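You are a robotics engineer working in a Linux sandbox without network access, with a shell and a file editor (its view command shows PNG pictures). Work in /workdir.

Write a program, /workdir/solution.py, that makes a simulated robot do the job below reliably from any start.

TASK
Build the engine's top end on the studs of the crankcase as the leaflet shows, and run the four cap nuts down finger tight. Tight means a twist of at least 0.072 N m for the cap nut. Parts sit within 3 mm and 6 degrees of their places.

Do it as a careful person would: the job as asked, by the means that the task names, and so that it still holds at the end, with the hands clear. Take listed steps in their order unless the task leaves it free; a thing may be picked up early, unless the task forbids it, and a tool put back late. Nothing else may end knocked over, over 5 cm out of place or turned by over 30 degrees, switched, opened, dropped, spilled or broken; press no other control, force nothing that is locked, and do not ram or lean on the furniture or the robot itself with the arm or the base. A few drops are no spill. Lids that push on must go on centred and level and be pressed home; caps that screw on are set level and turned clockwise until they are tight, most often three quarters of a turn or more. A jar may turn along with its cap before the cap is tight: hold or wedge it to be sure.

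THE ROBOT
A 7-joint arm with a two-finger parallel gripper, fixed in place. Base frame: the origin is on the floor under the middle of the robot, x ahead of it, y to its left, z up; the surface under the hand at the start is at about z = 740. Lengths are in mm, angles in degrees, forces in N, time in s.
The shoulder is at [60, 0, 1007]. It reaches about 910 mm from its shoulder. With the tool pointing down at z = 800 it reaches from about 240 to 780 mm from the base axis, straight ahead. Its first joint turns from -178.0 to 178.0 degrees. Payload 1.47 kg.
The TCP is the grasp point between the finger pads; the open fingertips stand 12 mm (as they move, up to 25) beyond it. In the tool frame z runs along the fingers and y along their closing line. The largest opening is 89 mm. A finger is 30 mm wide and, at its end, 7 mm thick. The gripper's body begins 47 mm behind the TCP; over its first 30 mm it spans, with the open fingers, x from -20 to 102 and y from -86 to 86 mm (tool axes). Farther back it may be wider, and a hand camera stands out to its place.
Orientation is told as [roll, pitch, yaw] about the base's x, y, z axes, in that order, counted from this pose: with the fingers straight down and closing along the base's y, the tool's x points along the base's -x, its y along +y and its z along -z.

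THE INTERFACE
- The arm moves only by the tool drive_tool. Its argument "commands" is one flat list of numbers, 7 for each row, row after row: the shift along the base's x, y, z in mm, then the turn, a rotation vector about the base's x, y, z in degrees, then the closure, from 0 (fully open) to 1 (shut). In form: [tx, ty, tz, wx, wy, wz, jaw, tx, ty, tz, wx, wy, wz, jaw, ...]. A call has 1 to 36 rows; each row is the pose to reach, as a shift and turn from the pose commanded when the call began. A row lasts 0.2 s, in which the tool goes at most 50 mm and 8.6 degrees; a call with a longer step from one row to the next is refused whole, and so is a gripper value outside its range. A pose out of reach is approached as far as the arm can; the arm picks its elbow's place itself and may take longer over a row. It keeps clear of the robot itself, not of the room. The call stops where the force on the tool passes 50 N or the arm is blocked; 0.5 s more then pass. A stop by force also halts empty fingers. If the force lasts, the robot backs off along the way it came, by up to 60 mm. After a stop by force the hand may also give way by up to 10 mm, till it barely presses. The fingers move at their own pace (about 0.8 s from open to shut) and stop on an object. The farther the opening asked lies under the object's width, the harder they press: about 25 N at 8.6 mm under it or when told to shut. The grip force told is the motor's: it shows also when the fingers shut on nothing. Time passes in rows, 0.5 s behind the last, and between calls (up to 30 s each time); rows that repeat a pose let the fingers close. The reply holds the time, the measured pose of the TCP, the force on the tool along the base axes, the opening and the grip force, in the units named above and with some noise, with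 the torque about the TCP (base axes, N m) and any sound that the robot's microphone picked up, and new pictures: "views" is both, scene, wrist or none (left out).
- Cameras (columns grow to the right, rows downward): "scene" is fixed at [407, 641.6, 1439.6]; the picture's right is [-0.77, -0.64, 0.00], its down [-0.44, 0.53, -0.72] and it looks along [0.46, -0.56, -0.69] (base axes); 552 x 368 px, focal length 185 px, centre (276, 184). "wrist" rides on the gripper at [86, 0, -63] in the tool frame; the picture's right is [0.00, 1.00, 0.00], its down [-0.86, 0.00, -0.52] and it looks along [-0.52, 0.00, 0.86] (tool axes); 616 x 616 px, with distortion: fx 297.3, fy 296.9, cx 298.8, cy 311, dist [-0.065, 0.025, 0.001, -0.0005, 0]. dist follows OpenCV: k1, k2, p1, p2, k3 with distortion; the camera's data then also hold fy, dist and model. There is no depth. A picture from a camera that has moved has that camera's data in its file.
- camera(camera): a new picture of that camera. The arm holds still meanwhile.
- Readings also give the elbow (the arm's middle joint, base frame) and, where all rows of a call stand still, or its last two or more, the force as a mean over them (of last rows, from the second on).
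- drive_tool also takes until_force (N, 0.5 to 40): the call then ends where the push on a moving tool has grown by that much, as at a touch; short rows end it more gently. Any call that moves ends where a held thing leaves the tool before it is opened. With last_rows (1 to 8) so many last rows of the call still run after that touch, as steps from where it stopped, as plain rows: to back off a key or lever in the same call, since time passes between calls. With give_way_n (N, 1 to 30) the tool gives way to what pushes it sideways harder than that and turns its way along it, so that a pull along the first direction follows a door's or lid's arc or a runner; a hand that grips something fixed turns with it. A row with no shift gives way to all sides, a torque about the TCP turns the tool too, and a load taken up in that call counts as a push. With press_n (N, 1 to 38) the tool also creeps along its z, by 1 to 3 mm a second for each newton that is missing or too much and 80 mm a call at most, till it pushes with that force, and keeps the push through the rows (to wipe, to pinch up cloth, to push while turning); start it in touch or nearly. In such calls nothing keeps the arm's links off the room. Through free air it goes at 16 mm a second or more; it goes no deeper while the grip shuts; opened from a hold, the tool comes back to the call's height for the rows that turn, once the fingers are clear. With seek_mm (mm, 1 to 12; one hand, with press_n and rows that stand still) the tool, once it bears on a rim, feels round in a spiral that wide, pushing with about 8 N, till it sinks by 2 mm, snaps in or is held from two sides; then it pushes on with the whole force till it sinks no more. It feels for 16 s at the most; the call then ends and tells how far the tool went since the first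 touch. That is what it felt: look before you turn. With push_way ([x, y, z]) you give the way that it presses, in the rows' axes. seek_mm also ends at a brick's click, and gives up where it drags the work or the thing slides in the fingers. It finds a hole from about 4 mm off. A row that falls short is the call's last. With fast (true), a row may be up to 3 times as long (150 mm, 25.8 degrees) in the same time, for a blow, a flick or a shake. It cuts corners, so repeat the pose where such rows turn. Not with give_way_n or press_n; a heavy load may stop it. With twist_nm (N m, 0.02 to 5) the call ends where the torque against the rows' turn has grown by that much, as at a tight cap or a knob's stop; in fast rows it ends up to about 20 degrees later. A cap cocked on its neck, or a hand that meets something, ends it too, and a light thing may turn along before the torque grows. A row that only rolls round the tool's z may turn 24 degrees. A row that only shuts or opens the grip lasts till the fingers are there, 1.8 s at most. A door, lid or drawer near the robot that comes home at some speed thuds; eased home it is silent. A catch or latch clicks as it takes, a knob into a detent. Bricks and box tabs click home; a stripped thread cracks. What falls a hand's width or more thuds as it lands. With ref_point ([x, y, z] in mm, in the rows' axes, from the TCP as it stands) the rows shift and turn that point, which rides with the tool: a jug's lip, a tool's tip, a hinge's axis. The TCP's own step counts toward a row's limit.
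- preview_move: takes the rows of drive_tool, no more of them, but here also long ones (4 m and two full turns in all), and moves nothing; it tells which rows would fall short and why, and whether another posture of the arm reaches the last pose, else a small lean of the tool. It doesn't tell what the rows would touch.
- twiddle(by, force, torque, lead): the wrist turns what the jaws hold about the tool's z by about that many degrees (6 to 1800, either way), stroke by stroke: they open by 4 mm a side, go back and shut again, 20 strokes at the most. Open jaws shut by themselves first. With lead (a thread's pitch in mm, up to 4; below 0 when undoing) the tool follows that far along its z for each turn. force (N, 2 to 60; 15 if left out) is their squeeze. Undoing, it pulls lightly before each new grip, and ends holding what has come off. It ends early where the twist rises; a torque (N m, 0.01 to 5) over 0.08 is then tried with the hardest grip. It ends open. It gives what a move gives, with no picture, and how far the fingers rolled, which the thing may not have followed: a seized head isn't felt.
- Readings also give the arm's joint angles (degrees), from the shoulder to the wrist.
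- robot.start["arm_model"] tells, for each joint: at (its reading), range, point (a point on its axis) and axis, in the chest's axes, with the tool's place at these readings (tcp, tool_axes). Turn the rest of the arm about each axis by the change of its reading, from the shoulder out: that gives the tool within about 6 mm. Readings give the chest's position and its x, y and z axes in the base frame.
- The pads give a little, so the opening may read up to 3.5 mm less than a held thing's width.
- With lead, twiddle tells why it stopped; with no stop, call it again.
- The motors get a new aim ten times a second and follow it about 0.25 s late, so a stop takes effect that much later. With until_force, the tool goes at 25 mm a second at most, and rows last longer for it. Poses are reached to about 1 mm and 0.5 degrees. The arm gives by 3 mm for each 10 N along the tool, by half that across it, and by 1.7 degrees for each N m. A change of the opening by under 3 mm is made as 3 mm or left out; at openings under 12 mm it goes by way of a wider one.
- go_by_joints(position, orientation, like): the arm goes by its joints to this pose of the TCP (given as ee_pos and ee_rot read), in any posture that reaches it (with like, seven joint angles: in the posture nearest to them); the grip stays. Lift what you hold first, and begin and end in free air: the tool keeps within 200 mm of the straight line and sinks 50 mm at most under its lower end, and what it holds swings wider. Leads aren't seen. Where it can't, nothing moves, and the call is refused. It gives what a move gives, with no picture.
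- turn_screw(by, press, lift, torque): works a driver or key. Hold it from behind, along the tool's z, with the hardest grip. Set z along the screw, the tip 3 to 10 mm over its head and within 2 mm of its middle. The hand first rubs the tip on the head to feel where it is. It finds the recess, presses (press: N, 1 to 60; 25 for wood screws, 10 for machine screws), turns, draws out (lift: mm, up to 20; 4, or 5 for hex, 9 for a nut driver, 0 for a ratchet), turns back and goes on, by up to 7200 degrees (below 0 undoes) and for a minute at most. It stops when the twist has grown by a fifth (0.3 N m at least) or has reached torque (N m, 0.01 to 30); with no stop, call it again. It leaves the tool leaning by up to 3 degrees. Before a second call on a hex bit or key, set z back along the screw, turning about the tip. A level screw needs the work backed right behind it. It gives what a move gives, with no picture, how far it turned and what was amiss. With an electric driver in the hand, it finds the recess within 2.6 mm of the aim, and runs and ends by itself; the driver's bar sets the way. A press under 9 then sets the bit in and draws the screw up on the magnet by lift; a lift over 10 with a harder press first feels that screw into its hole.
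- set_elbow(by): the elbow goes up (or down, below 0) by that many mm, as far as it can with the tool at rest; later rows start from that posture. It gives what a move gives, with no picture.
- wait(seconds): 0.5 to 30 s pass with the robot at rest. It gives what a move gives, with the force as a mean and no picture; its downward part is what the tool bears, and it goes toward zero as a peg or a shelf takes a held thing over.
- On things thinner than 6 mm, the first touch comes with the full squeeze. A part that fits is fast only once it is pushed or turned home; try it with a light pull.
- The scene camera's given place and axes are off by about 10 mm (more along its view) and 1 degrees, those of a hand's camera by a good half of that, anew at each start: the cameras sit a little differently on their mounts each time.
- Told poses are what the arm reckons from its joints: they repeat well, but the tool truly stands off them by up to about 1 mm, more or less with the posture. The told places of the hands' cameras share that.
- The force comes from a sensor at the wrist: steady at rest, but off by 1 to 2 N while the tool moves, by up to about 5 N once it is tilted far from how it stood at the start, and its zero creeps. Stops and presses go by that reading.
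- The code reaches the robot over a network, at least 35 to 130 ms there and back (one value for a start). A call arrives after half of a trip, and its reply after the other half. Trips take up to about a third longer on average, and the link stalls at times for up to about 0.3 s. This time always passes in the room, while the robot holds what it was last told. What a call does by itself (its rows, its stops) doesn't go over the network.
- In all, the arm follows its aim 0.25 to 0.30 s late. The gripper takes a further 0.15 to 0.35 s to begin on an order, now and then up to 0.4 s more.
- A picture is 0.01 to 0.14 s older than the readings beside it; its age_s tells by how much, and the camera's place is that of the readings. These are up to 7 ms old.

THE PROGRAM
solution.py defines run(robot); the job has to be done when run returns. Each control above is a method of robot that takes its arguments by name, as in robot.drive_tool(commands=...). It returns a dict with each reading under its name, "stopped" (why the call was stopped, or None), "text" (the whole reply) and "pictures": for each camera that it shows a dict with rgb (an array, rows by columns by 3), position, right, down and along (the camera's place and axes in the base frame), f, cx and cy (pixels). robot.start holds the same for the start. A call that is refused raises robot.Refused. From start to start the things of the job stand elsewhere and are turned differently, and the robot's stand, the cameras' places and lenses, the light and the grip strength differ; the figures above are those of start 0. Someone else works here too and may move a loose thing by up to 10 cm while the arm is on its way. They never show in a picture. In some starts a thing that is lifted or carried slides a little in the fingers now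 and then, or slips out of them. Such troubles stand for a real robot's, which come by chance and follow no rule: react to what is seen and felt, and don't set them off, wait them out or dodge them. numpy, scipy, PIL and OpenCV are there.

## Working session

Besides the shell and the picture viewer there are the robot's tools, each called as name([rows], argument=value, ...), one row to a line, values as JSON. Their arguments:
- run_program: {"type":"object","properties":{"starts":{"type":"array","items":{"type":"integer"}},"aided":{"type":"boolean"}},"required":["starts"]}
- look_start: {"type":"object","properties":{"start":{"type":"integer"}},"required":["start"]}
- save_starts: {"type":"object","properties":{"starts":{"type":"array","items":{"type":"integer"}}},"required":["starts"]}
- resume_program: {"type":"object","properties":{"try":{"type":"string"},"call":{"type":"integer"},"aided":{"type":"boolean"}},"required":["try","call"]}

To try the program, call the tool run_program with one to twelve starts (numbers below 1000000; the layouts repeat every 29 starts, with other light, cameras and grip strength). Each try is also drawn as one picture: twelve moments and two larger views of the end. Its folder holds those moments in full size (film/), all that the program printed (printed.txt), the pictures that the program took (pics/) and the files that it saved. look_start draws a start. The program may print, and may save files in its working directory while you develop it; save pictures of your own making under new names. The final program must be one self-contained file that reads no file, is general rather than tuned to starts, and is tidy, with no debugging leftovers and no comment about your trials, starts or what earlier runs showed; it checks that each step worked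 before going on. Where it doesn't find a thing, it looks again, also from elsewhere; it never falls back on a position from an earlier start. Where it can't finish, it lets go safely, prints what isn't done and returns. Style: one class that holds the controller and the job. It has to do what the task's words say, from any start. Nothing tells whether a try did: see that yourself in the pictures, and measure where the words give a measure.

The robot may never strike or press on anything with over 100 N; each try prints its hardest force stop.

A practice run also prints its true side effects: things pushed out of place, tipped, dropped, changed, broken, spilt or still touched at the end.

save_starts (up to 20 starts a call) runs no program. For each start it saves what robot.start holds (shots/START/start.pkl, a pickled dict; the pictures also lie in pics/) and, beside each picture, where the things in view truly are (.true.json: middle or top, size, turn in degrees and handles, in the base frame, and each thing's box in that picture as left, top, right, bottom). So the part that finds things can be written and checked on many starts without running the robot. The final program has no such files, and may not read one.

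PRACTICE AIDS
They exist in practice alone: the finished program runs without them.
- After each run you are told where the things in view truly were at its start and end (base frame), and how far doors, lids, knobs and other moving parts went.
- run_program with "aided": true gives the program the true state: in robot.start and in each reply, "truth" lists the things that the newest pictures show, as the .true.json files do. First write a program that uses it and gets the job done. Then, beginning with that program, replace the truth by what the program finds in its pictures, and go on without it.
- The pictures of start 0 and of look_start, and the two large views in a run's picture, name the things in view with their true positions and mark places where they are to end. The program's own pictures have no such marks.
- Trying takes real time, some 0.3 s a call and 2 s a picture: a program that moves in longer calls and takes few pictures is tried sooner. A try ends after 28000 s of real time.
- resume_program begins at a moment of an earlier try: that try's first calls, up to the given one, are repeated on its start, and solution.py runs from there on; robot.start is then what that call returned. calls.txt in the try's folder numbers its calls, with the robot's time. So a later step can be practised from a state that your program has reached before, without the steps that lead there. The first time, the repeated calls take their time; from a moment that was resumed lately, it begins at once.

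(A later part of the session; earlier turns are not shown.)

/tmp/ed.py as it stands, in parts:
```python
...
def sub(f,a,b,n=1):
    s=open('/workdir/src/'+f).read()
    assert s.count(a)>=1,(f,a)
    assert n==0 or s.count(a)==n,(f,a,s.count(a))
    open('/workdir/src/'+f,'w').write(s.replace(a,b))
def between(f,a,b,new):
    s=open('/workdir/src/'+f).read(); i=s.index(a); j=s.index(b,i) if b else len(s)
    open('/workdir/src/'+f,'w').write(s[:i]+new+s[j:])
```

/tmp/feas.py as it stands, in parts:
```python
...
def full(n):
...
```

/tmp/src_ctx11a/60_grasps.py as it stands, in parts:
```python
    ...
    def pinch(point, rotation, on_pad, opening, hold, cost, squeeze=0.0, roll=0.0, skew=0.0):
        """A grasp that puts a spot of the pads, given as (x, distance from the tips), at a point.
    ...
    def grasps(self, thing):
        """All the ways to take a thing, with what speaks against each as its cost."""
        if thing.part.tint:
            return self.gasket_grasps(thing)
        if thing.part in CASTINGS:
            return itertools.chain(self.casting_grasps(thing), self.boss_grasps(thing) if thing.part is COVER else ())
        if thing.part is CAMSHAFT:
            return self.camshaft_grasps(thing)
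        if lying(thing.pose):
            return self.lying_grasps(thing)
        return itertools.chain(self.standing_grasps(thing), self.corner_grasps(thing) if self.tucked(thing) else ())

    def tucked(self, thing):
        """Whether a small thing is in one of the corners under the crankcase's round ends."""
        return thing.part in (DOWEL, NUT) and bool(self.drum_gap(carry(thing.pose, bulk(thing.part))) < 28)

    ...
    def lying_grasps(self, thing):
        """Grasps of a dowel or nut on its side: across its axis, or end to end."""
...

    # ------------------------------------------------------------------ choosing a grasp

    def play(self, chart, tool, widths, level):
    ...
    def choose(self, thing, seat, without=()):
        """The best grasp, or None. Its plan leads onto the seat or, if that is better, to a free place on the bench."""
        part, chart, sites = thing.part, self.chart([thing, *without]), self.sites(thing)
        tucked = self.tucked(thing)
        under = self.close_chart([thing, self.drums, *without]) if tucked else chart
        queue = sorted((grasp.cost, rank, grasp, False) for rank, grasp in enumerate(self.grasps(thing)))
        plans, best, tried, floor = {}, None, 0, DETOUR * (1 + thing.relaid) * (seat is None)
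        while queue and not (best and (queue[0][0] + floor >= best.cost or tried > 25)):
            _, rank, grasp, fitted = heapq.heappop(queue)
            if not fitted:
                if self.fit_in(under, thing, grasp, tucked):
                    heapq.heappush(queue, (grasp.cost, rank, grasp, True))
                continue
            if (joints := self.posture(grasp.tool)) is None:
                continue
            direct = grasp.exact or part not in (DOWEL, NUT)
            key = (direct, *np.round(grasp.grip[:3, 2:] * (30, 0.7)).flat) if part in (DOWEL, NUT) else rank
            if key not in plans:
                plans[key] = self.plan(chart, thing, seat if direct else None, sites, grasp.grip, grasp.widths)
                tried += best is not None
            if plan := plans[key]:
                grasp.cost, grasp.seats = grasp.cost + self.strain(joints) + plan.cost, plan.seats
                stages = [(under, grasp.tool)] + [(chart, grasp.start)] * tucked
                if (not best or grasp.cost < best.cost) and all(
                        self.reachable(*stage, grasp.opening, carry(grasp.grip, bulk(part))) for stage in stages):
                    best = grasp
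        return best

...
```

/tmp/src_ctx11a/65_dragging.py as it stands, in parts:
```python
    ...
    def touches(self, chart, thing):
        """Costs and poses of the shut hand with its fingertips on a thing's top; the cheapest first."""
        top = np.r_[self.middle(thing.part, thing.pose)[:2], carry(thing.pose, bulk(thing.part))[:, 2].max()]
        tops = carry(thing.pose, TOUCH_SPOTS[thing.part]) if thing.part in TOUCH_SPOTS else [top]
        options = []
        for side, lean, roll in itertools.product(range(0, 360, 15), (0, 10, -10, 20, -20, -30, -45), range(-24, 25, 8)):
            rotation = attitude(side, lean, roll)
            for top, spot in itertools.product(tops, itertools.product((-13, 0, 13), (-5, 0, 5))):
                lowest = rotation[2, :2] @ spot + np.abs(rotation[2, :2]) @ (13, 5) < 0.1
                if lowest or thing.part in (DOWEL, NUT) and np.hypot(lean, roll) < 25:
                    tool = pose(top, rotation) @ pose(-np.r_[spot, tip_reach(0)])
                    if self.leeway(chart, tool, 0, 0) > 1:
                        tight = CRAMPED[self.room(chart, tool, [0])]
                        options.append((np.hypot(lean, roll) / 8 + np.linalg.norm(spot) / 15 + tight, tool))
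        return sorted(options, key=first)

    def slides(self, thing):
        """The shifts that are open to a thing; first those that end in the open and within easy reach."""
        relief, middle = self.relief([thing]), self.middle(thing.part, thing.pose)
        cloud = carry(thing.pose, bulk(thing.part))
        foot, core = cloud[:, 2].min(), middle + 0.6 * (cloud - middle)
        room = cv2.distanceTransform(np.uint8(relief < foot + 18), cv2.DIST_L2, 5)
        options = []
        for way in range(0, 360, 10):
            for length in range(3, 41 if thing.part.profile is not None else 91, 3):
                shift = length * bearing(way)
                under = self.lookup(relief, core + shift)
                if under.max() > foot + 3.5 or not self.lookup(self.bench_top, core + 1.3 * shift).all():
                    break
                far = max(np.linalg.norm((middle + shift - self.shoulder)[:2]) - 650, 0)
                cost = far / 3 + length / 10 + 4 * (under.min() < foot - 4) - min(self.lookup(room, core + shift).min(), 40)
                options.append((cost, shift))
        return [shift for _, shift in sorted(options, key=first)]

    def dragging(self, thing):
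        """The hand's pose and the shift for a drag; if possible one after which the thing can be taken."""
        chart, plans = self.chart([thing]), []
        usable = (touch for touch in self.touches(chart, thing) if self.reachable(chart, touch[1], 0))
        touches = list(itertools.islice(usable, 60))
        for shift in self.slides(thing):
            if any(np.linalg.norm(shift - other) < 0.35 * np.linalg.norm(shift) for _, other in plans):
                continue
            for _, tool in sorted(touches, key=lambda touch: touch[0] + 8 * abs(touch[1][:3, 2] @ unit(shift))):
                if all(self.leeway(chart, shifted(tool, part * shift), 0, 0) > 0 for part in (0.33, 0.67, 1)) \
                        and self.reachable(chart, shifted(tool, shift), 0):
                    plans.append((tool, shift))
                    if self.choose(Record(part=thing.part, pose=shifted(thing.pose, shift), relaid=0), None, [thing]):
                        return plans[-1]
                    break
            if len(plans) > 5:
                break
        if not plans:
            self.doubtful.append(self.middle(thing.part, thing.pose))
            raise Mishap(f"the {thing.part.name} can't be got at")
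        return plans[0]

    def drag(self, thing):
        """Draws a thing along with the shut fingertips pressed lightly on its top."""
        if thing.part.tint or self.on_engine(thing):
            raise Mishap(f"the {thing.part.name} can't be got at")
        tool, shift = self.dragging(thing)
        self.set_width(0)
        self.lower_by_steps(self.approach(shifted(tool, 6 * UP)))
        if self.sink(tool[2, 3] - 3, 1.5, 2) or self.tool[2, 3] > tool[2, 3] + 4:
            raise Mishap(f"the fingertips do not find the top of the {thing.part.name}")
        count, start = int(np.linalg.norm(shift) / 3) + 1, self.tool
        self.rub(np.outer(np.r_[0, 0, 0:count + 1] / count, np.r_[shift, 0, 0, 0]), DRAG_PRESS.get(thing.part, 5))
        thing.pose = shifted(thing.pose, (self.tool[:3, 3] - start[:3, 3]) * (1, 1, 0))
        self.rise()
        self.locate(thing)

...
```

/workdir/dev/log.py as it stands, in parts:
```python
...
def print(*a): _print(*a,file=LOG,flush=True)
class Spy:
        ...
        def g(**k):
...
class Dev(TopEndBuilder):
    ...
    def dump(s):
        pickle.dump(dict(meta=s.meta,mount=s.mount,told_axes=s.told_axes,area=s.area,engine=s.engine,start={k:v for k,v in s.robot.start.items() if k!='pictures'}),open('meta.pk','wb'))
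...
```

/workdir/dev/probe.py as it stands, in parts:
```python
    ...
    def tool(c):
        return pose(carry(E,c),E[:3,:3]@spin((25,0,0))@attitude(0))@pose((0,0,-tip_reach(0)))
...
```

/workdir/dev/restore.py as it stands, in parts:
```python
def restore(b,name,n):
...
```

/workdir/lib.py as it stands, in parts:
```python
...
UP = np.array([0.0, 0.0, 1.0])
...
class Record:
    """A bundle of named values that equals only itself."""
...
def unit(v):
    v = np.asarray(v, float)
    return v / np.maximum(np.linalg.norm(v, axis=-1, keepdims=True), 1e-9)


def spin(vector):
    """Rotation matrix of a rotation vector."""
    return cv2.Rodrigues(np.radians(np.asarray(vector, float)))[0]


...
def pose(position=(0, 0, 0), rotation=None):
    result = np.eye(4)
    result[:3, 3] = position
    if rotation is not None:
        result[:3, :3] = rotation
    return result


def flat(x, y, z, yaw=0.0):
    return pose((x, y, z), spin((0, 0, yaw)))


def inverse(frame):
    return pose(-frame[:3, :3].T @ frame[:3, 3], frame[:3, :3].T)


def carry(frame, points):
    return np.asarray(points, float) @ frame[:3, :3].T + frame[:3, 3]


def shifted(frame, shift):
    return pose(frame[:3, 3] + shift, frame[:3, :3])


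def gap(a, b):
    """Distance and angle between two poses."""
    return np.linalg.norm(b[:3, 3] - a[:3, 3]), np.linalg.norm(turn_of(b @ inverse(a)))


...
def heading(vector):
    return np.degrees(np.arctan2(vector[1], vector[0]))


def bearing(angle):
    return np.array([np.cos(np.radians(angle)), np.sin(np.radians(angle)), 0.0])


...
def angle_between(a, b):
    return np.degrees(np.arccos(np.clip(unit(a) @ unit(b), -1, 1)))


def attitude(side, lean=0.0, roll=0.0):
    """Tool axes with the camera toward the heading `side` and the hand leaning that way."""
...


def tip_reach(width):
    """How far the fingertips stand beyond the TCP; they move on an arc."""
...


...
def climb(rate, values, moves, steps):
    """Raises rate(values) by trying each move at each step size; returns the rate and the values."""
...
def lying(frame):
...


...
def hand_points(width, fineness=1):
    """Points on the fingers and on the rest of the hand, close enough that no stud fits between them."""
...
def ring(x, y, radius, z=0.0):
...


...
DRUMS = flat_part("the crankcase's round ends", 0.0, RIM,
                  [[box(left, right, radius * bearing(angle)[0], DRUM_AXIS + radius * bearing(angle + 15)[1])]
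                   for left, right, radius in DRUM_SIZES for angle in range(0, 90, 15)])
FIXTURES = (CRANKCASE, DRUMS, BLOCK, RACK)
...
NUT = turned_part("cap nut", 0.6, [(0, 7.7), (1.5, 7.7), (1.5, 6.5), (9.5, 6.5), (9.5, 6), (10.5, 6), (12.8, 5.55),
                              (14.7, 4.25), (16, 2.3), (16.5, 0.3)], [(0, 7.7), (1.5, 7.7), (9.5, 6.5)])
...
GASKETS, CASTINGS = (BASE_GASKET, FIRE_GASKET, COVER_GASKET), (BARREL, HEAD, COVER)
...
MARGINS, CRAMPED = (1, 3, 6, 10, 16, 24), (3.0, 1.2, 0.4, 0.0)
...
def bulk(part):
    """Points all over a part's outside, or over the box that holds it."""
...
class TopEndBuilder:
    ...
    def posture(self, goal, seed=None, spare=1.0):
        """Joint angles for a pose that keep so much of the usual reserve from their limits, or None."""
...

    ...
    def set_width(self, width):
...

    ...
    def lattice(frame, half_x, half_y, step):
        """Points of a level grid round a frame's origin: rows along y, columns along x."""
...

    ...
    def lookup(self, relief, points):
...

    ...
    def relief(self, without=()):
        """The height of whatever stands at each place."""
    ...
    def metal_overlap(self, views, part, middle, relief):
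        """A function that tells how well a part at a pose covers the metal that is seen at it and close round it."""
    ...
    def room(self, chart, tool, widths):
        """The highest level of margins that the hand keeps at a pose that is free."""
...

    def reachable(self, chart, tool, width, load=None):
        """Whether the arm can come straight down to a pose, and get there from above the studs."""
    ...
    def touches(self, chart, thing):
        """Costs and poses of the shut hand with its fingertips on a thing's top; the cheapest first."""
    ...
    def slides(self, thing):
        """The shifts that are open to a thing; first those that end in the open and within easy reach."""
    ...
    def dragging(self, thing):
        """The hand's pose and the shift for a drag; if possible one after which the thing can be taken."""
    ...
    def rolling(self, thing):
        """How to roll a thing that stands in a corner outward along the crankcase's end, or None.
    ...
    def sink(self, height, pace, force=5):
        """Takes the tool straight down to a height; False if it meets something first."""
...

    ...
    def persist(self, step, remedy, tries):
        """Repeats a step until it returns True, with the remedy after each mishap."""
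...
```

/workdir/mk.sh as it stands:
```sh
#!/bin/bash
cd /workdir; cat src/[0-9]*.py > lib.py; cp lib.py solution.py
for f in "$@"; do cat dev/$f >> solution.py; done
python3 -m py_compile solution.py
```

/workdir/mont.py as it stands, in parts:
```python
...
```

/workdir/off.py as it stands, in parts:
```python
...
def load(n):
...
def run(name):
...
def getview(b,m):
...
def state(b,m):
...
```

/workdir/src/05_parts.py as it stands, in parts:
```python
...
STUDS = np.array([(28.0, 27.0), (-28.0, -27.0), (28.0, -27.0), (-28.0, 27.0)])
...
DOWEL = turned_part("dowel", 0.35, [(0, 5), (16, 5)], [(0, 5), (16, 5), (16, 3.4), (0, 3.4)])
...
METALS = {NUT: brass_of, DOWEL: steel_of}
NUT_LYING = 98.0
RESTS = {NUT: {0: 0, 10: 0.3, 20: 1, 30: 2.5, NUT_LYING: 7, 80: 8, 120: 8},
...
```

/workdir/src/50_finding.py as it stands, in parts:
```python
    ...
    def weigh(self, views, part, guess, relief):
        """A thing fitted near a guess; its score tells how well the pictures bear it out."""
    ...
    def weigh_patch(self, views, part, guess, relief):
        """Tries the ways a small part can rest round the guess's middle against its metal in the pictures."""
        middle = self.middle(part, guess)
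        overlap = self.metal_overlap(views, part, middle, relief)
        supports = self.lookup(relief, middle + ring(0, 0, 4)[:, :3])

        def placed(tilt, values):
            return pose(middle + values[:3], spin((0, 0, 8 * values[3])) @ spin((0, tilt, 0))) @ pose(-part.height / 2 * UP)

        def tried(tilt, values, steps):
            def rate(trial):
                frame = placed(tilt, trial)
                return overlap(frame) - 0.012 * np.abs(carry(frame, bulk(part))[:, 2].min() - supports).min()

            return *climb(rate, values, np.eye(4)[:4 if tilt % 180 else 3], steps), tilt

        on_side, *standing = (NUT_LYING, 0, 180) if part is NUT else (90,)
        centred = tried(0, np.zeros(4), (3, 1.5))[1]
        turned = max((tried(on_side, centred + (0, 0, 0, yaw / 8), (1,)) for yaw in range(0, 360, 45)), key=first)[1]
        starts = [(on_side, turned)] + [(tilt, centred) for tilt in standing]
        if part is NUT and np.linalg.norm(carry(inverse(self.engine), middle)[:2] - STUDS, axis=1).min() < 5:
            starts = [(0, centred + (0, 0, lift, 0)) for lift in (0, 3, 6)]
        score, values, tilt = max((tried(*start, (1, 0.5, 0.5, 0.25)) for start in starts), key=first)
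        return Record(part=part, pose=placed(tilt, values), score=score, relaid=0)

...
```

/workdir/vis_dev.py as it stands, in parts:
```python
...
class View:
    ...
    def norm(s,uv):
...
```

```bash
cd /workdir && cat > /tmp/n2.py <<'EOF'
import sys; sys.path.insert(0,'/workdir')
from off import *
L=pickle.load(open('/tmp/nutlist.pk','rb'))
def hyp(self,views,guess,relief,part=NUT):
    middle = self.middle(part, guess)
    overlap = self.metal_overlap(views, part, middle, relief)
    supports = self.lookup(relief, middle + ring(0, 0, 4)[:, :3])
    def placed(tilt, values):
        return pose(middle + values[:3], spin((0, 0, 8 * values[3])) @ spin((0, tilt, 0))) @ pose(-part.height / 2 * UP)
    def tried(tilt, values, steps):
        def rate(trial):
            frame = placed(tilt, trial)
            return overlap(frame) - (0 if tilt not in (0,98,180) else 0.012 * np.abs(carry(frame, bulk(part))[:, 2].min() - supports).min())
        return *climb(rate, values, np.eye(4)[:4 if tilt % 180 else 3], steps), tilt
    centred = tried(0, np.zeros(4), (3, 1.5))[1]; res=[]
    for tilt in (0,98,180,30,60,145):
        v=centred if tilt%180==0 else max((tried(tilt, centred + (0, 0, 0, yaw / 8), (1,)) for yaw in range(0, 360, 45)), key=first)[1]
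        s,v,_=tried(tilt,v,(1,.5,.5,.25)); res.append((s,tilt,placed(tilt,v)))
    return res,np.ptp(self.lookup(relief, middle + ring(0, 0, 9)[:, :3]))
last=None; k=int(sys.argv[1])
L+=[('050_start27',a,b_,dict(tilt=45,centre=c)) for a,b_,c in pickle.load(open('/tmp/l27.pk','rb'))]
for r,n1,n2,t in L[k::2]:
    if r!=last: b=run(r); last=r
    M={m['n']:m for m in b.M}; m=M[n2]; state(b,m)
    th=min([x for x in b.things if x.part is NUT],key=lambda x:gap(x.pose,m['info'][1])[0])
    rel=b.relief([th]); mid=b.middle(NUT,th.pose)
    un=np.ptp(b.lookup(rel, mid + ring(0, 0, 10)[:, :3]))
    tl=t.get('tilt',0); odd=6<tl<88 or 108<tl<174
    if un<3 and not odd: continue
    V=[getview(b,M[n1]),getview(b,m)]
    res,un=hyp(b,V,th.pose,rel); best=max(res[:3],key=first); bl=max(res[3:],key=first)
    print(r,'true',tl,'un %.0f'%un,'| rest %d %.2f'%(best[1],best[0]),(b.middle(NUT,best[2])-t['centre']).round(1),'| lean %d %.2f'%(bl[1],bl[0]),(b.middle(NUT,bl[2])-t['centre']).round(1),'  gain %.3f'%(bl[0]-best[0]),'ODD'*odd,flush=True)
EOF
python3 - <<'EOF'
import sys; sys.path.insert(0,'/workdir')
from off import *
b=run('050_start27'); M=b.M; o=[]
for i in range(1,len(M)-1):
    a,m=M[i-1],M[i]
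    if m['tag']=='locate' and a['tag']=='locate' and m['info'][0]=='cap nut' and M[i+1]['tag']!='locate' and np.linalg.norm(m['info'][1][:2,3]-(555,607))<25: o.append((a['n'],m['n'],np.array([551 if len(o)<2 else 555,607,751.])))
pickle.dump(o[:8],open('/tmp/l27.pk','wb')); print(len(o))
EOF
python3 /tmp/n2.py 0 > /tmp/o1 & python3 /tmp/n2.py 1 > /tmp/o2; wait; cat /tmp/o1 /tmp/o2 | awk '{print $NF=="ODD"?$(NF-1):$NF, $0}' | sort -n | cut -d' ' -f2- | tail -48
```

```text
7
044_start129 true 0 un 13 | rest 0 0.85 [-0.2  0.1 -0.5] | lean 145 0.81 [ 1.3  2.4 -9.5]   gain -0.041 
041_start73 true 0 un 13 | rest 0 0.85 [ 0.4 -0.1 -0.5] | lean 30 0.81 [-0.3  1.6 -3.2]   gain -0.040 
041_start70 true 0 un 0 | rest 0 0.78 [-1.7  0.9  2.5] | lean 145 0.75 [ 0.1  1.9 -3.2]   gain -0.038 
042_start92 true 0 un 13 | rest 0 0.83 [-0.2  0.1 -0.2] | lean 30 0.79 [ 0.8 -1.9 -0.2]   gain -0.036 
033_start1 true 100 un 14 | rest 98 0.78 [ 0.  -0.2  1.2] | lean 60 0.75 [-1.8 -0.5  4.2]   gain -0.033 
033_start1 true 100 un 14 | rest 98 0.76 [-0.2  0.2  1.2] | lean 60 0.73 [-1.5 -0.2  3.8]   gain -0.032 
033_start1 true 100 un 6 | rest 98 0.83 [0. 0. 1.] | lean 145 0.80 [-0.5 -0.2  2.5]   gain -0.030 
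033_start1 true 100 un 14 | rest 98 0.76 [-0.2  0.   1.2] | lean 60 0.73 [-1.2 -0.2  3.2]   gain -0.028 
033_start8 true 0 un 14 | rest 0 0.81 [ 0.1 -0.1  0.2] | lean 30 0.78 [-0.4  1.6 -1.5]   gain -0.027 
041_start67 true 0 un 13 | rest 98 0.79 [ 0.2 -2.1 -1. ] | lean 30 0.77 [-0.8 -2.1  0.2]   gain -0.025 
042_start98 true 0 un 14 | rest 0 0.81 [-0.2  1.2  0.8] | lean 145 0.79 [ 1.3  2.  -4.8]   gain -0.020 
042_start98 true 0 un 0 | rest 0 0.80 [0.3 0.7 1.2] | lean 30 0.78 [-0.9  2.7  2.5]   gain -0.014 
044_start128 true 100 un 0 | rest 98 0.76 [-0.6 -1.4  0.8] | lean 145 0.74 [ 0.2 -2.2  2.5]   gain -0.014 
041_start70 true 100 un 0 | rest 98 0.73 [-1.8  0.3  0.8] | lean 60 0.72 [-2.8 -0.5  2.2]   gain -0.012 
042_start88 true 0 un 73 | rest 0 0.80 [-0.8 -0.2  1. ] | lean 60 0.80 [ 0.2  0.3 -1.8]   gain -0.000 
042_start95 true 0 un 13 | rest 0 0.80 [-0.3  0.5 -0.2] | lean 30 0.80 [-1.3 -0.8 -1.5]   gain 0.001 
041_start59 true 0 un 0 | rest 0 0.71 [-0.6 -0.2  0.2] | lean 30 0.71 [-3.1 -0.4 -1. ]   gain 0.004 
044_start127 true 0 un 14 | rest 0 0.80 [-0.7  0.1  0.2] | lean 30 0.80 [-2.4 -0.6 -1.5]   gain 0.005 
041_start67 true 0 un 13 | rest 0 0.78 [-0.2 -0.8  0.5] | lean 30 0.78 [-0.4 -2.3  0. ]   gain 0.006 
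033_start10 true 0 un 12 | rest 0 0.83 [-1.5  0.   2.5] | lean 145 0.83 [-2.   2.  -3.8]   gain 0.007 
041_start59 true 0 un 6 | rest 0 0.76 [-0.4  0.3  0.2] | lean 30 0.77 [-1.6  1.6 -0.8]   gain 0.012 
041_start59 true 0 un 6 | rest 0 0.72 [-0.6  0.6  0.2] | lean 30 0.73 [-1.6 -1.7  0.8]   gain 0.015 
041_start71 true 110 un 0 | rest 98 0.73 [ 0.1 -0.4 -0.2] | lean 145 0.75 [ 0.6 -0.4 -0.2]   gain 0.018 ODD
041_start59 true 0 un 6 | rest 0 0.42 [-0.6 -1.4  0.2] | lean 30 0.44 [-1.1 -0.2 -2. ]   gain 0.019 
041_start59 true 0 un 6 | rest 0 0.42 [-1.4 -0.4  0.2] | lean 30 0.44 [-0.4 -0.9 -2.8]   gain 0.020 
041_start59 true 0 un 6 | rest 0 0.72 [0.1 0.6 0.2] | lean 30 0.74 [-0.6 -2.4  1. ]   gain 0.020 
041_start59 true 0 un 6 | rest 0 0.70 [-0.1  0.1  0.2] | lean 30 0.73 [ 0.1 -2.1  0.5]   gain 0.021 
033_start10 true 0 un 14 | rest 0 0.81 [-1.3  0.8  2.2] | lean 145 0.84 [-2.1  2.3 -4.2]   gain 0.025 
042_start102 true 0 un 13 | rest 0 0.73 [-0.7 -0.7  0.2] | lean 30 0.75 [-2.2 -1.2 -0.5]   gain 0.025 
050_start27 true 45 un 13 | rest 98 0.72 [ 2.   1.3 -3.8] | lean 30 0.74 [ 1.2  1.3 -0.5]   gain 0.025 ODD
044_start126 true 0 un 13 | rest 0 0.78 [-1.1  0.3  1.2] | lean 30 0.81 [-2.8 -0.2 -2. ]   gain 0.027 
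042_start89 true 148 un 12 | rest 180 0.72 [-3.4 -2.4  0.5] | lean 30 0.76 [-4.2 -0.9  7.5]   gain 0.031 ODD
050_start27 true 45 un 13 | rest 98 0.71 [ 1.2  1.6 -3.8] | lean 30 0.75 [ 1.2  2.1 -1.5]   gain 0.032 ODD
042_start102 true 0 un 12 | rest 0 0.75 [-0.7 -0.7  0.2] | lean 145 0.78 [ 0.3  0.  -4.2]   gain 0.036 
050_start27 true 45 un 8 | rest 98 0.69 [ 1.4  1.5 -3.8] | lean 30 0.73 [ 0.9  1.7 -1. ]   gain 0.037 ODD
050_start27 true 45 un 13 | rest 98 0.72 [ 2.1  1.1 -4.5] | lean 30 0.77 [ 0.9  1.6 -0.8]   gain 0.047 ODD
041_start59 true 0 un 6 | rest 0 0.46 [-0.9  0.1  0.2] | lean 30 0.52 [-0.4  0.8 -0.8]   gain 0.052 
041_start59 true 0 un 6 | rest 0 0.46 [-0.6 -0.1  0.2] | lean 30 0.51 [-0.6  0.9 -1. ]   gain 0.053 
041_start59 true 0 un 6 | rest 0 0.48 [-0.9  0.4  0.2] | lean 30 0.53 [-0.6  0.9 -0.8]   gain 0.053 
041_start59 true 0 un 6 | rest 0 0.48 [-1.1 -0.2  0.2] | lean 30 0.53 [-0.1  0.6 -0.8]   gain 0.054 
041_start59 true 0 un 6 | rest 0 0.48 [-0.9 -0.1  0.2] | lean 30 0.53 [-0.9  0.6 -0.8]   gain 0.057 
041_start59 true 0 un 6 | rest 0 0.47 [-1.4  0.1  0.2] | lean 30 0.53 [-0.6  0.6 -0.5]   gain 0.059 
041_start59 true 0 un 6 | rest 0 0.54 [-1.6 -0.1  0.2] | lean 30 0.60 [-0.6  0.9 -1.2]   gain 0.059 
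050_start27 true 45 un 8 | rest 98 0.70 [-0.3  3.5 -4.2] | lean 30 0.76 [1.  0.5 1.8]   gain 0.064 ODD
050_start27 true 45 un 15 | rest 98 0.70 [ 0.7  1.6 -4.2] | lean 30 0.77 [0.7 1.3 0. ]   gain 0.068 ODD
050_start27 true 45 un 13 | rest 98 0.72 [ 1.   1.6 -4.2] | lean 30 0.80 [0.5 1.3 0. ]   gain 0.072 ODD
044_start129 true 33 un 6 | rest 98 0.78 [-0.2  0.6 -2.2] | lean 30 0.88 [-0.2  0.6 -1.8]   gain 0.104 ODD
041_start71 true 32 un 7 | rest 98 0.77 [ 0.  -0.4 -1.5] | lean 30 0.88 [0.  0.1 0.2]   gain 0.110 ODD
```

```bash
cd /workdir && cat > /tmp/e4.py <<'EOF'
import sys
sys.path.insert(0,'/tmp')
from ed import *
G='60_grasps.py'
sub(G,'''    # ------------------------------------------------------------------ choosing a grasp
''','''    def snatches(self, thing):
        """Grasps through the middle of a dowel or nut from any side, however it rests; it may turn as the pads shut."""
        middle = self.middle(thing.part, thing.pose)
        cloud, hold = carry(thing.pose, bulk(thing.part)) - middle, 12 if thing.part is DOWEL else 14
        for side, lean, roll in itertools.product(range(0, 360, 6), (0, 12, -12, 24, -24, 35, -35, -45, -55),
                                                  (0, 12, -12, 24, -24)):
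            rotation = attitude(side, lean, roll)
            spread = cloud @ rotation[:, 1]
            point = middle + rotation[:, 1] * (spread.min() + spread.max()) / 2
            for x, play in itertools.product((0, 7, -7, 12, -12), (10, 4)):
                if x * lean > -150 and (play < 10 or not roll):
                    grasp = self.pinch(point, rotation, (x, 4), round(np.ptp(spread) + play), hold,
                                       abs(lean) / 30 + abs(x) / 10 + abs(roll) / 5 + (np.ptp(spread) - play) / 3)
                    grasp.exact = False
                    yield grasp

    # ------------------------------------------------------------------ choosing a grasp
''')
sub(G,'''        if lying(thing.pose):
            return self.lying_grasps(thing)
''','''        if lying(thing.pose):
            return self.lying_grasps(thing)
        if abs(thing.pose[2, 2]) < 0.9:
            return ()
''')
sub(G,'''        """The best grasp, or None. Its plan leads onto the seat or, if that is better, to a free place on the bench."""
        part, chart''','''        """The best grasp, or None. Its plan leads onto the seat or, if that is better, to a free place on the bench."""
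        best = self.best_of(self.grasps(thing), thing, seat, without)
        if best is None and thing.part in (DOWEL, NUT):
            return self.best_of(self.snatches(thing), thing, seat, without)
        return best

    def best_of(self, grasps, thing, seat, without):
        part, chart''')
sub(G,'enumerate(self.grasps(thing)))','enumerate(grasps))')
F='50_finding.py'
between(F,'''        def tried(tilt, values, steps):''','''        score, values, tilt = max(''','''        def tried(tilt, values, steps):
            def rate(trial):
                frame = placed(tilt, trial)
                aloft = np.abs(carry(frame, bulk(part))[:, 2].min() - supports).min()
                return overlap(frame) - 0.012 * (2.5 if tilt == NUT_LEANING else aloft)

            return *climb(rate, values, np.eye(4)[:4 if tilt % 180 else 3], steps), tilt

        def turned(tilt):
            return max((tried(tilt, centred + (0, 0, 0, yaw / 8), (1,)) for yaw in range(0, 360, 45)), key=first)[1]

        uneven = np.ptp(self.lookup(relief, middle + ring(0, 0, 10)[:, :3])) > 3
        tilts = (NUT_LYING, 0, 180) + (NUT_LEANING,) * bool(uneven) if part is NUT else (90,)
        centred = tried(0, np.zeros(4), (3, 1.5))[1]
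        starts = [(tilt, turned(tilt) if tilt % 180 else centred) for tilt in tilts]
        if part is NUT and np.linalg.norm(carry(inverse(self.engine), middle)[:2] - STUDS, axis=1).min() < 5:
            starts = [(0, centred + (0, 0, lift, 0)) for lift in (0, 3, 6)]
''')
sub('05_parts.py','NUT_LYING = 98.0','NUT_LYING, NUT_LEANING = 98.0, 33.0')
D='65_dragging.py'
sub(D,'''        room = cv2.distanceTransform(np.uint8(relief < foot + 18), cv2.DIST_L2, 5)
''','''        room = cv2.distanceTransform(np.uint8(relief < foot + 18), cv2.DIST_L2, 5)
        step = max(foot + 3.5, self.lookup(relief, core).max())
''')
sub(D,'under.max() > foot + 3.5 or','under.max() > step or')
sub(D,'''        if self.sink(tool[2, 3] - 3, 1.5, 2) or''','''        if self.sink(tool[2, 3] - 6, 1.5, 2) or''')
EOF
python3 /tmp/e4.py && ./mk.sh log.py && cat > /tmp/c7.py <<'EOF'
import sys; sys.path.insert(0,'/workdir')
from off import *
def show(g):
    if g is None: return 'None'
    lean,roll=np.degrees(np.arcsin(g.tool[2,:2])); return 'side %.0f lean %.0f roll %.0f open %.0f cost %.1f lowest %.1f'%(heading(g.tool[:3,0]),-lean,roll,g.opening,g.cost,carry(g.tool,hand_points(round(g.hold))[0])[:,2].min())
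if __name__=='__main__':
 for r,c in (('050_start26',(430,270)),('050_start27',(555,607))):
  b=run(r); M=b.M; k=0
  for i in range(1,len(M)-1):
    a,m=M[i-1],M[i]
    if m['tag']=='locate' and a['tag']=='locate' and m['info'][0]=='cap nut' and M[i+1]['tag']!='locate' and np.linalg.norm(m['info'][1][:2,3]-c)<25:
        k+=1
        if k%3!=1: continue
        state(b,m); t=min([t for t in b.things if t.part is NUT],key=lambda t:gap(t.pose,m['info'][1])[0])
        t.pose=b.weigh([getview(b,a),getview(b,m)],NUT,t.pose,b.relief([t])).pose
        t0=time.time(); g=b.choose(t,None); print(r,m['n'],len(b.built),'tilt %.0f'%angle_between(t.pose[:3,2],UP),b.middle(NUT,t.pose),show(g),'%.1fs'%(time.time()-t0),flush=True)
EOF
python3 /tmp/c7.py
```

```text
050_start26 46 0 tilt 98 [424.03 274.63 746.5 ] None 2.0s
050_start26 173 0 tilt 98 [424.45 274.73 746.5 ] None 1.9s
050_start26 301 0 tilt 98 [424.03 274.63 746.75] side -126 lean 12 roll 0 open 26 cost 17.3 lowest 743.2 1.7s
050_start26 1466 14 tilt 98 [433.87 264.5  746.5 ] side 60 lean -45 roll 0 open 22 cost 25.6 lowest 741.1 2.0s
050_start26 1599 14 tilt 98 [433.76 264.28 746.5 ] side -126 lean 12 roll 0 open 28 cost 18.2 lowest 741.0 1.8s
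050_start26 1729 14 tilt 98 [434.51 264.53 746.25] side -126 lean 12 roll 0 open 22 cost 20.3 lowest 741.0 2.0s
050_start27 52 0 tilt 98 [552.99 608.29 747.25] None 1.5s
050_start27 207 0 tilt 33 [556.23 608.83 749.5 ] None 1.3s
050_start27 1061 14 tilt 33 [556.13 608.34 750.25] None 1.4s
```

```bash
cd /workdir && cat > /tmp/c8.py <<'EOF'
import sys; sys.path.insert(0,'/workdir'); sys.path.insert(0,'/tmp')
from off import *
import collections
b=run('050_start27'); M=b.M; i=[k for k,m in enumerate(M) if m['n']==1061][0]; a,m=M[i-1],M[i]
state(b,m); t=min([t for t in b.things if t.part is NUT],key=lambda t:gap(t.pose,m['info'][1])[0])
t.pose=b.weigh([getview(b,a),getview(b,m)],NUT,t.pose,b.relief([t])).pose; mid=b.middle(NUT,t.pose); print(mid,t.pose[:3,2],heading(mid-b.shoulder))
rel=b.relief([t]); G=b.lattice(flat(*mid[:2],740,0),30,30,3); print((b.lookup(rel,G)-740).round().astype(int)[::-1])
chart=b.chart([t]); C=collections.defaultdict(list)
for g in b.snatches(t):
    lean,roll=np.degrees(np.arcsin(g.tool[2,:2])); key=(round(-lean),round(roll))
    need=0.5-b.play(chart,g.tool,(g.opening,g.hold),0)
    if need<8:
        T=shifted(g.tool,max(need,0)*UP)
        if b.posture(T) is not None: C[key].append((round(need-g.spare,1),round(need,1),round(heading(g.tool[:3,0])),b.reachable(chart,T,g.opening)))
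for k,v in sorted(C.items()): print(k,len(v),sorted(v)[:4])
print(len(b.touches(chart,t)),len(b.slides(t)))
try: print(b.dragging(t))
except Mishap as e: print(e)
EOF
python3 /tmp/c8.py
```

```text
[556.13 608.34 750.25] [ 0.21 -0.5   0.84] 50.801142477494295
[[ 0  0  0  0  0  0  0  0  0  0  0  0  0  0  0  0  0  0  0  0  0]
 [ 0  0  0  0  0  0  0  0  0  0  0  0  0  0  0  0  0  0  0  0  0]
 [ 0  0  0  0  0  0  0  0  0  0  0  0  0  0  0  0  0  0  0  0  0]
 [ 0  0  0  0  0  0  0  0  0  0  0  0  0  0  0  0  0  0  0  0  0]
 [ 0  0  0  0  0  0  0  0  0  0  0  0  0  0  0  0  0  0  0  0  0]
 [ 0  0  0  0  0  0  0  0  0  0  0  0 13 13 13  8  8  8  8  8  8]
 [ 0  0  0  8  8  8  8  8  8  8  8  8 13 13 13  8  8  8  8  8  8]
 [ 8  8  8  8  8  8  8  8  8  8  8  8 13 13 13  8  8  8  8  8  8]
 [ 8  8  8  8  8  8  8  8  8  8  8  8 13 13 13  8  8  8  8  8  8]
 [ 8  8  8  8  8  8  8  8  8  8  8  0  0 13 13 13  0  0  0  0  0]
 [ 8  8  0  0  0  0  0  0  0  0  0  0  0 13 13 13  0  0  0  0  0]
 [ 0  0  0  0  0  0  0  0  0  0  0  0  0 13 13 13  0  0  0  0  0]
 [ 0  0  0  0  0  0  0  0  0  0  0  0  0 13 13 13  0  0  0  0  0]
 [ 0  0  0  0  0  0  0  0  0  0  0  0  0 13 13 13  0  0  0  0  0]
 [ 0  0  0  0  0  0  0  0  0  0  0  0  0 13 13 13  0  0  0  0  0]
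 [ 0  0  0  0  0  0  0  0  0  0  0  0  0 13 13 13  0  0  0  0  0]
 [ 0  0  0  0  0  0  0  0  0  0  0  0  0 13 13 13  0  0  0  0  0]
 [ 0  0  0  0  0  0  0  0  0  0  0  0  0 13 13 13  0  0  0  0  0]
 [ 0  0  0  0  0  0  0  0  0  0  0  0  0 13 13 13  0  0  0  0  0]
 [ 0  0  0  0  0  0  0  0  0  0  0  0  0 13 13 13  0  0  0  0  0]
 [ 0  0  0  0  0  0  0  0  0  0  0  0  0  0 13 13 13  0  0  0  0]]
(-55, -13) 7 [(np.float64(0.9), 6.7, -24, True), (np.float64(1.0), 6.7, -18, True), (np.float64(1.7), 7.4, -30, True), (np.float64(4.9), 6.1, -18, True)]
(-55, -7) 9 [(np.float64(2.0), 7.4, -12, True), (np.float64(2.0), 7.4, -6, True), (np.float64(2.6), 8.0, -18, True), (np.float64(3.1), 4.3, -6, True)]
(-55, 0) 19 [(np.float64(2.7), 3.9, 6, True), (np.float64(2.7), 3.9, 6, True), (np.float64(2.8), 8.0, -6, True), (np.float64(2.8), 8.0, -6, True)]
(-55, 7) 5 [(np.float64(4.7), 5.9, 24, True), (np.float64(5.0), 6.2, 18, True), (np.float64(6.4), 7.7, 12, True), (np.float64(6.5), 7.7, 6, True)]
(-55, 13) 1 [(np.float64(6.3), 7.5, 144, False)]
(-45, -17) 5 [(np.float64(2.4), 7.1, -24, True), (np.float64(2.6), 7.2, -30, True), (np.float64(5.5), 6.9, -30, True), (np.float64(6.4), 7.8, -36, True)]
(-45, -8) 8 [(np.float64(2.7), 7.0, -18, True), (np.float64(2.7), 7.0, -12, True), (np.float64(2.7), 7.0, -6, True), (np.float64(2.7), 7.0, 0, True)]
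(-45, 0) 20 [(np.float64(2.7), 4.1, 0, True), (np.float64(2.7), 4.1, 0, True), (np.float64(2.7), 4.1, 6, True), (np.float64(2.7), 4.1, 6, True)]
(-45, 8) 4 [(np.float64(5.3), 6.7, 18, True), (np.float64(5.3), 6.7, 24, True), (np.float64(5.7), 7.1, 12, True), (np.float64(5.8), 7.2, 30, True)]
(-35, -19) 2 [(np.float64(3.6), 7.6, -36, True), (np.float64(5.9), 7.7, -30, True)]
(-35, -10) 8 [(np.float64(2.7), 6.4, -12, True), (np.float64(2.7), 6.5, -18, True), (np.float64(4.1), 7.9, -24, True), (np.float64(4.3), 6.1, -18, True)]
(-35, 0) 23 [(np.float64(2.4), 4.2, 0, True), (np.float64(2.4), 4.2, 0, True), (np.float64(2.4), 4.2, 6, True), (np.float64(2.4), 4.2, 6, True)]
(-35, 10) 4 [(np.float64(6.0), 7.7, 18, True), (np.float64(6.0), 7.7, 24, True), (np.float64(6.1), 7.9, 30, True), (np.float64(6.2), 7.9, 36, True)]
(-24, -11) 7 [(np.float64(4.2), 7.5, -18, True), (np.float64(4.2), 7.6, -30, True), (np.float64(4.2), 7.6, -24, True), (np.float64(4.8), 7.3, -24, True)]
(-24, 0) 16 [(np.float64(2.8), 6.1, 6, True), (np.float64(2.8), 6.1, 6, True), (np.float64(2.8), 6.1, 12, True), (np.float64(2.8), 6.1, 12, True)]
(-12, 23) 2 [(np.float64(3.5), 6.9, 168, False), (np.float64(4.6), 8.0, 162, False)]
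(0, -24) 4 [(np.float64(0.1), 3.3, 6, False), (np.float64(0.1), 3.4, 0, False), (np.float64(0.9), 4.2, 12, False), (np.float64(4.7), 8.0, -6, False)]
(0, 24) 3 [(np.float64(0.1), 3.3, -174, False), (np.float64(0.1), 3.4, 180, False), (np.float64(4.7), 8.0, 174, False)]
(12, -23) 2 [(np.float64(3.5), 6.9, -12, False), (np.float64(4.6), 8.0, -18, False)]
(24, 0) 16 [(np.float64(2.8), 6.1, -174, True), (np.float64(2.8), 6.1, -174, True), (np.float64(2.8), 6.1, -168, True), (np.float64(2.8), 6.1, -168, True)]
(24, 11) 7 [(np.float64(4.2), 7.5, 162, True), (np.float64(4.2), 7.6, 150, True), (np.float64(4.2), 7.6, 156, True), (np.float64(4.8), 7.3, 156, True)]
(35, -10) 4 [(np.float64(6.0), 7.7, -162, True), (np.float64(6.0), 7.7, -156, True), (np.float64(6.1), 7.9, -150, True), (np.float64(6.2), 7.9, -144, True)]
(35, 0) 23 [(np.float64(2.4), 4.2, -174, True), (np.float64(2.4), 4.2, -174, True), (np.float64(2.4), 4.2, -168, True), (np.float64(2.4), 4.2, 180, True)]
(35, 10) 8 [(np.float64(2.7), 6.4, 168, True), (np.float64(2.7), 6.5, 162, True), (np.float64(4.1), 7.9, 156, True), (np.float64(4.3), 6.1, 162, True)]
(35, 19) 2 [(np.float64(3.6), 7.6, 144, True), (np.float64(5.9), 7.7, 150, True)]
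4355 248
(array([[  0.49,   0.85,   0.21, 544.71],
       [  0.85,  -0.52,   0.08, 595.32],
       [  0.17,   0.14,  -0.98, 779.42],
       [  0.  ,   0.  ,   0.  ,   1.  ]]), array([-25.07, -29.88,   0.  ]))
```

```bash
cd /workdir && python3 - <<'EOF'
import sys
sys.path.insert(0,'/tmp')
from ed import *
G='60_grasps.py'
sub(G,'itertools.product(range(0, 360, 6), (0, 12','itertools.product(range(0, 360, 5), (0, 12')
sub(G,'itertools.product((0, 7, -7, 12, -12), (10, 4))','itertools.product(range(-12, 13, 2), (10, 4))')
EOF
./mk.sh log.py; cat > /tmp/mc.py <<'EOF'
import sys; sys.path.insert(0,'/workdir'); sys.path.insert(0,'/tmp')
from feas import *
import collections
def place(b,rel,part,rng):
    while 1:
        p=carry(b.area,(rng.uniform(-350,320),rng.uniform(-225,160),0))
        mode=rng.choice(3,p=(.35,.55,.1)) if part is NUT else rng.choice(2,p=(.3,.7))
        tilt=(0,98 if part is NUT else 90,33)[mode]
        F=pose(p,spin(UP*rng.uniform(0,360))@spin((0,tilt,0)))
        def low(F): c=carry(F,bulk(part)); c=np.vstack([c,(c+c.mean(0))/2]); return c[:,2]-b.lookup(rel,c),c
        h,c=low(F); F=shifted(F,-h.min()*UP); h,c=low(F); z=c[:,2].min()-740
        if z>15 or not b.lookup(b.bench_top,p): continue
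        flat_=np.mean(np.abs(b.lookup(rel,c)-c[:,2].min())<1.5)
        if mode<2 and flat_<.75: continue
        # slide up to the nearest obstacle
        d=bearing(rng.uniform(0,360)); hit=False
        for k in range(25):
            G=shifted(F,d); h,c=low(G)
            if h.min()<-.3: hit=True; break
            if mode<2 and np.mean(np.abs(b.lookup(rel,c)-c[:,2].min())<1.5)<.75: break
            F=G
        if hit: return F,tilt
C=collections.Counter()
for n in map(int,sys.argv[1:]):
    b=full(n); rng=np.random.default_rng(n); b.things=[t for t in b.things if t.part in FIXTURES]; rel=b.relief(); b.tool=b.aim=b.V[-1].tool
    for k in range(14):
        part=NUT if k%4 else DOWEL
        F,tilt=place(b,rel,part,rng); t=Record(part=part,pose=F,relaid=0); b.things.append(t); t0=time.time(); r=np.linalg.norm((F[:3,3]-b.shoulder)[:2])
        g=b.best_of(b.grasps(t),t,None,()); res='plain'
        if not g:
            g=b.choose(t,None); res='snatch %.0f'%g.cost if g else ''
            if not g and b.tucked(t) and b.rolling(t): res='roll'
            elif not g:
                try:
                    T,d=b.dragging(t); res='drag %s'%('ok' if b.choose(Record(part=part,pose=shifted(F,d),relaid=0),None,[t]) else 'NOGOOD')
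                except Mishap: res='NONE'
            print(n,part.name,tilt,carry(inverse(b.area),b.middle(part,F)).round(),'r%.0f'%r,res,'%.0fs'%(time.time()-t0),flush=True)
        C[res.split()[0]]+=1; b.things.remove(t)
print(C)
EOF
. ./par.sh; time par /tmp/mc.py
```

```text
0 cap nut 33 [-194.   68.   11.] r629 snatch 13 4s
0 cap nut 98 [10. 77.  7.] r530 drag ok 8s
0 cap nut 33 [  58. -173.   25.] r290 snatch 9 3s
0 cap nut 33 [-110. -106.   11.] r443 snatch 13 3s
0 cap nut 98 [-245. -120.    7.] r553 snatch 14 4s
1 cap nut 33 [ -67. -196.   24.] r290 snatch 9 3s
1 dowel 90 [-26. -82.   5.] r415 drag ok 25s
1 cap nut 33 [-157. -116.   11.] r357 snatch 13 4s
2 dowel 90 [64. 52. 14.] r545 drag ok 6s
2 cap nut 0 [-40. -78.   8.] r470 snatch 13 4s
2 cap nut 98 [-196. -137.    7.] r525 drag ok 16s
2 cap nut 98 [-278.  122.    7.] r764 snatch 19 5s
3 cap nut 98 [-297.  105.    7.] r730 drag ok 9s
3 cap nut 33 [-206.  -22.   16.] r564 snatch 10 3s
3 dowel 90 [-25.  81.   5.] r570 drag ok 10s
3 cap nut 33 [-307.  136.   11.] r756 snatch 12 3s
3 dowel 90 [-214.   61.    5.] r632 drag ok 34s
3 cap nut 33 [-102.   78.   11.] r601 snatch 14 4s
3 cap nut 98 [-282.   26.    7.] r650 snatch 16 4s
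3 dowel 90 [-81. -69.  13.] r462 drag ok 9s
5 dowel 90 [ 64. -83.   5.] r464 snatch 23 5s
5 cap nut 33 [-184.  114.   11.] r782 snatch 12 3s
5 dowel 90 [-207.   40.    5.] r754 snatch 19 5s
5 cap nut 33 [-294.  -30.   11.] r789 snatch 14 3s
5 cap nut 98 [-282.   46.    7.] r814 drag ok 10s
5 dowel 90 [-99. -33.  13.] r627 snatch 23 8s
6 dowel 90 [  6. -85.   5.] r498 snatch 19 5s
6 cap nut 33 [-194.  -47.   11.] r401 snatch 13 3s
6 cap nut 33 [  48. -152.   25.] r482 snatch 9 3s
6 cap nut 33 [-167.   31.   19.] r485 snatch 9 3s
6 dowel 90 [-228. -177.    5.] r266 drag ok 17s
6 cap nut 33 [-164.  -32.   11.] r429 snatch 10 2s
6 cap nut 0 [-288.  -59.    8.] r368 drag ok 15s
7 cap nut 33 [ 150. -172.   24.] r244 snatch 12 7s
7 cap nut 33 [-320. -103.   11.] r541 snatch 12 3s
7 cap nut 98 [-272. -164.    7.] r468 snatch 16 5s
Counter({'plain': 76, 'snatch': 25, 'drag': 11})
8 cap nut 33 [102.  38.  11.] r510 snatch 10 4s
8 cap nut 33 [-59.  77.  11.] r562 snatch 14 4s
8 cap nut 98 [-80.  80.   7.] r570 snatch 22 6s
8 dowel 90 [ 36. -82.   5.] r395 drag ok 22s
8 cap nut 33 [-291.   63.   11.] r630 snatch 12 2s
8 cap nut 33 [-246.  -51.   11.] r518 snatch 13 3s
10 dowel 90 [-79.  72.   5.] r579 drag ok 9s
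10 cap nut 98 [-281.   43.    7.] r610 snatch 17 5s
10 cap nut 33 [ 77. -80.  16.] r420 snatch 10 2s
10 cap nut 33 [-288.  -75.   23.] r522 snatch 9 3s
10 cap nut 0 [-296.   61.    8.] r638 drag NOGOOD 39s
10 cap nut 98 [-299.  -15.    7.] r566 drag ok 9s
12 cap nut 33 [-187.  129.   11.] r604 snatch 13 3s
12 cap nut 0 [ 25. -79.   8.] r516 snatch 15 5s
12 cap nut 33 [-164. -137.   11.] r361 snatch 14 4s
12 cap nut 98 [-287.   96.    7.] r560 drag NOGOOD 40s
14 cap nut 33 [-190. -182.   11.] r646 snatch 11 2s
14 cap nut 33 [  29. -190.   22.] r443 snatch 9 3s
14 cap nut 98 [-104.   72.    7.] r705 drag ok 46s
14 dowel 90 [-55.  84.   5.] r690 drag ok 12s
14 cap nut 98 [-288.  -98.    7.] r766 drag ok 8s
14 cap nut 33 [106. -42.  11.] r485 snatch 10 5s
16 cap nut 33 [-331.   96.   11.] r667 snatch 13 4s
16 cap nut 0 [-313.   -9.    8.] r570 drag ok 18s
16 cap nut 33 [-104.  -42.   20.] r451 snatch 14 14s
16 cap nut 33 [-193.   65.   11.] r574 snatch 12 3s
16 cap nut 33 [-157. -186.   23.] r340 snatch 9 3s
16 cap nut 33 [-260.  -62.   11.] r491 snatch 14 4s
16 cap nut 98 [-222.   15.    7.] r549 drag ok 24s
17 dowel 90 [-337. -120.    5.] r402 snatch 20 6s
17 dowel 90 [-110.  -95.    5.] r469 snatch 23 5s
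18 dowel 90 [-298.   68.    5.] r561 drag NOGOOD 38s
18 cap nut 33 [-177.  -33.   11.] r487 snatch 11 2s
18 cap nut 98 [91. 64.  7.] r711 drag ok 11s
18 cap nut 98 [-267.  -95.    7.] r412 snatch 15 5s
19 cap nut 33 [-230.  105.   11.] r790 snatch 14 4s
19 dowel 90 [-25. -82.   5.] r528 drag ok 8s
Counter({'plain': 75, 'snatch': 24, 'drag': 13})
real	7m48.317s
user	13m2.867s
sys	0m0.883s
```

```bash
cd /workdir && python3 - <<'EOF'
import sys
sys.path.insert(0,'/tmp')
from ed import *
D='65_dragging.py'
sub(D,'''                        tight = CRAMPED[self.room(chart, tool, [0])]
''','''                        tight = CRAMPED[self.room(chart, tool, [0])] + sum(gap(tool, old)[0] < 8 for old in self.failed)
''')
sub(D,'''        chart, plans = self.chart([thing]), []
''','''        def awkwardness(touch):
            cost, tool = touch
            ahead = carry(tool, tip_reach(0) * UP) - self.middle(thing.part, thing.pose)
            return cost + 8 * abs(tool[:3, 2] @ unit(shift)) + (thing.part not in CASTINGS) * ahead @ unit(shift) / 5

        chart, plans = self.chart([thing]), []
''')
sub(D,'sorted(touches, key=lambda touch: touch[0] + 8 * abs(touch[1][:3, 2] @ unit(shift)))','sorted(touches, key=awkwardness)')
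sub(D,'''        tool, shift = self.dragging(thing)
        self.set_width(0)
''','''        tool, shift = self.dragging(thing)
        self.failed.append(tool)
        self.set_width(0)
''')
EOF
cat > dev/x.py <<'EOF'
def run(robot):
    cv2.setNumThreads(1)
    b=Dev(robot)
    name='050_start26' if robot.start['ee_pos'][1]<400 else '050_start27'
    restore(b,name,39)
    b.things=[Record(part=t.part,pose=t.pose,relaid=0) if t.part is not DRUMS else t for t in b.things]
    try: b.persist(b.tidy,b.recover,14)
    except Exception: print(traceback.format_exc())
EOF
./mk.sh log.py restore.py x.py; python3 - <<'EOF'
import pickle
for r in ('26','27'):
    M=pickle.load(open('/workdir/runs/050_start%s/meta.pk'%r,'rb'))['meta']
    print([(m['n'],m['tag'],len(m['things']),m['tool'][:3,3].round()) for m in M[14:19]])
EOF
```

```text
[(36, 'scan', 1, array([ 478.,  367., 1061.])), (38, 'scan', 1, array([ 454.,  346., 1061.])), (41, 'locate', 19, array([378., 280., 909.])), (46, 'locate', 19, array([419., 229., 908.])), (59, 'scan', 19, array([ 185.,  472., 1023.]))]
[(44, 'scan', 1, array([ 480.,  324., 1061.])), (46, 'scan', 1, array([ 454.,  307., 1060.])), (49, 'locate', 19, array([493., 584., 897.])), (52, 'locate', 19, array([545., 544., 897.])), (56, 'scan', 19, array([ 417.,  564., 1015.]))]
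```

```bash
cd /workdir && cat > dev/x.py <<'EOF'
def run(robot):
    cv2.setNumThreads(1)
    b=Dev(robot)
    restore(b,*(('050_start26',41) if robot.start['ee_pos'][1]>330 else ('050_start27',49)))
    try: b.persist(b.tidy,b.recover,14)
    except Exception: print(traceback.format_exc())
EOF
./mk.sh log.py restore.py x.py
```

```text
(no output)
```

resume_program(try="050_start26", call=38, aided=true)

```text
start 26: the program ran to its end; ended at 159 s after 35 calls; force stops 0; side effects: none; picture: runs/051_start26/film.png
truly, at the start (base frame, mm): new cylinder barrel middle [582.0, 46.0, 778.0], turned 144.0 degrees; new cylinder head middle [608.0, 200.0, 766.0], turned 133.0 degrees; finned cam cover middle [784.0, 229.0, 752.0], turned 14.0 degrees; base gasket middle [239.0, 478.0, 753.0], turned -46.0 degrees; fire ring gasket middle [319.0, 556.0, 753.0], turned -46.0 degrees; cover gasket middle [399.0, 634.0, 753.0], turned -46.0 degrees; hollow dowel middle [201.0, 377.0, 748.0], turned -30.0 degrees; hollow dowel middle [530.0, 497.0, 748.0], turned 23.0 degrees; new camshaft middle [414.0, 446.0, 755.0], turned 34.0 degrees; cap nut middle [549.0, 142.0, 748.0], turned -164.0 degrees; cap nut middle [303.0, 555.0, 762.0], turned 45.0 degrees; cap nut middle [425.0, 275.0, 746.0], turned -48.0 degrees; cap nut middle [466.0, 226.0, 746.0], turned -122.0 degrees; gasket rest middle [320.0, 556.0, 746.0], turned -46.0 degrees; dowel block middle [370.0, 238.0, 749.0], turned -45.0 degrees
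truly, at the end (base frame, mm): new cylinder barrel middle [582.0, 46.0, 778.0], turned 144.0 degrees; new cylinder head middle [608.0, 200.0, 766.0], turned 133.0 degrees; finned cam cover middle [784.0, 229.0, 752.0], turned 14.0 degrees; base gasket middle [239.0, 478.0, 753.0], turned -46.0 degrees; fire ring gasket middle [319.0, 556.0, 753.0], turned -46.0 degrees; cover gasket middle [399.0, 634.0, 753.0], turned -46.0 degrees; cap nut middle [466.0, 226.0, 746.0], turned -122.0 degrees; dowel block middle [370.0, 238.0, 749.0], turned -45.0 degrees; gasket rest middle [320.0, 556.0, 746.0], turned -46.0 degrees
```

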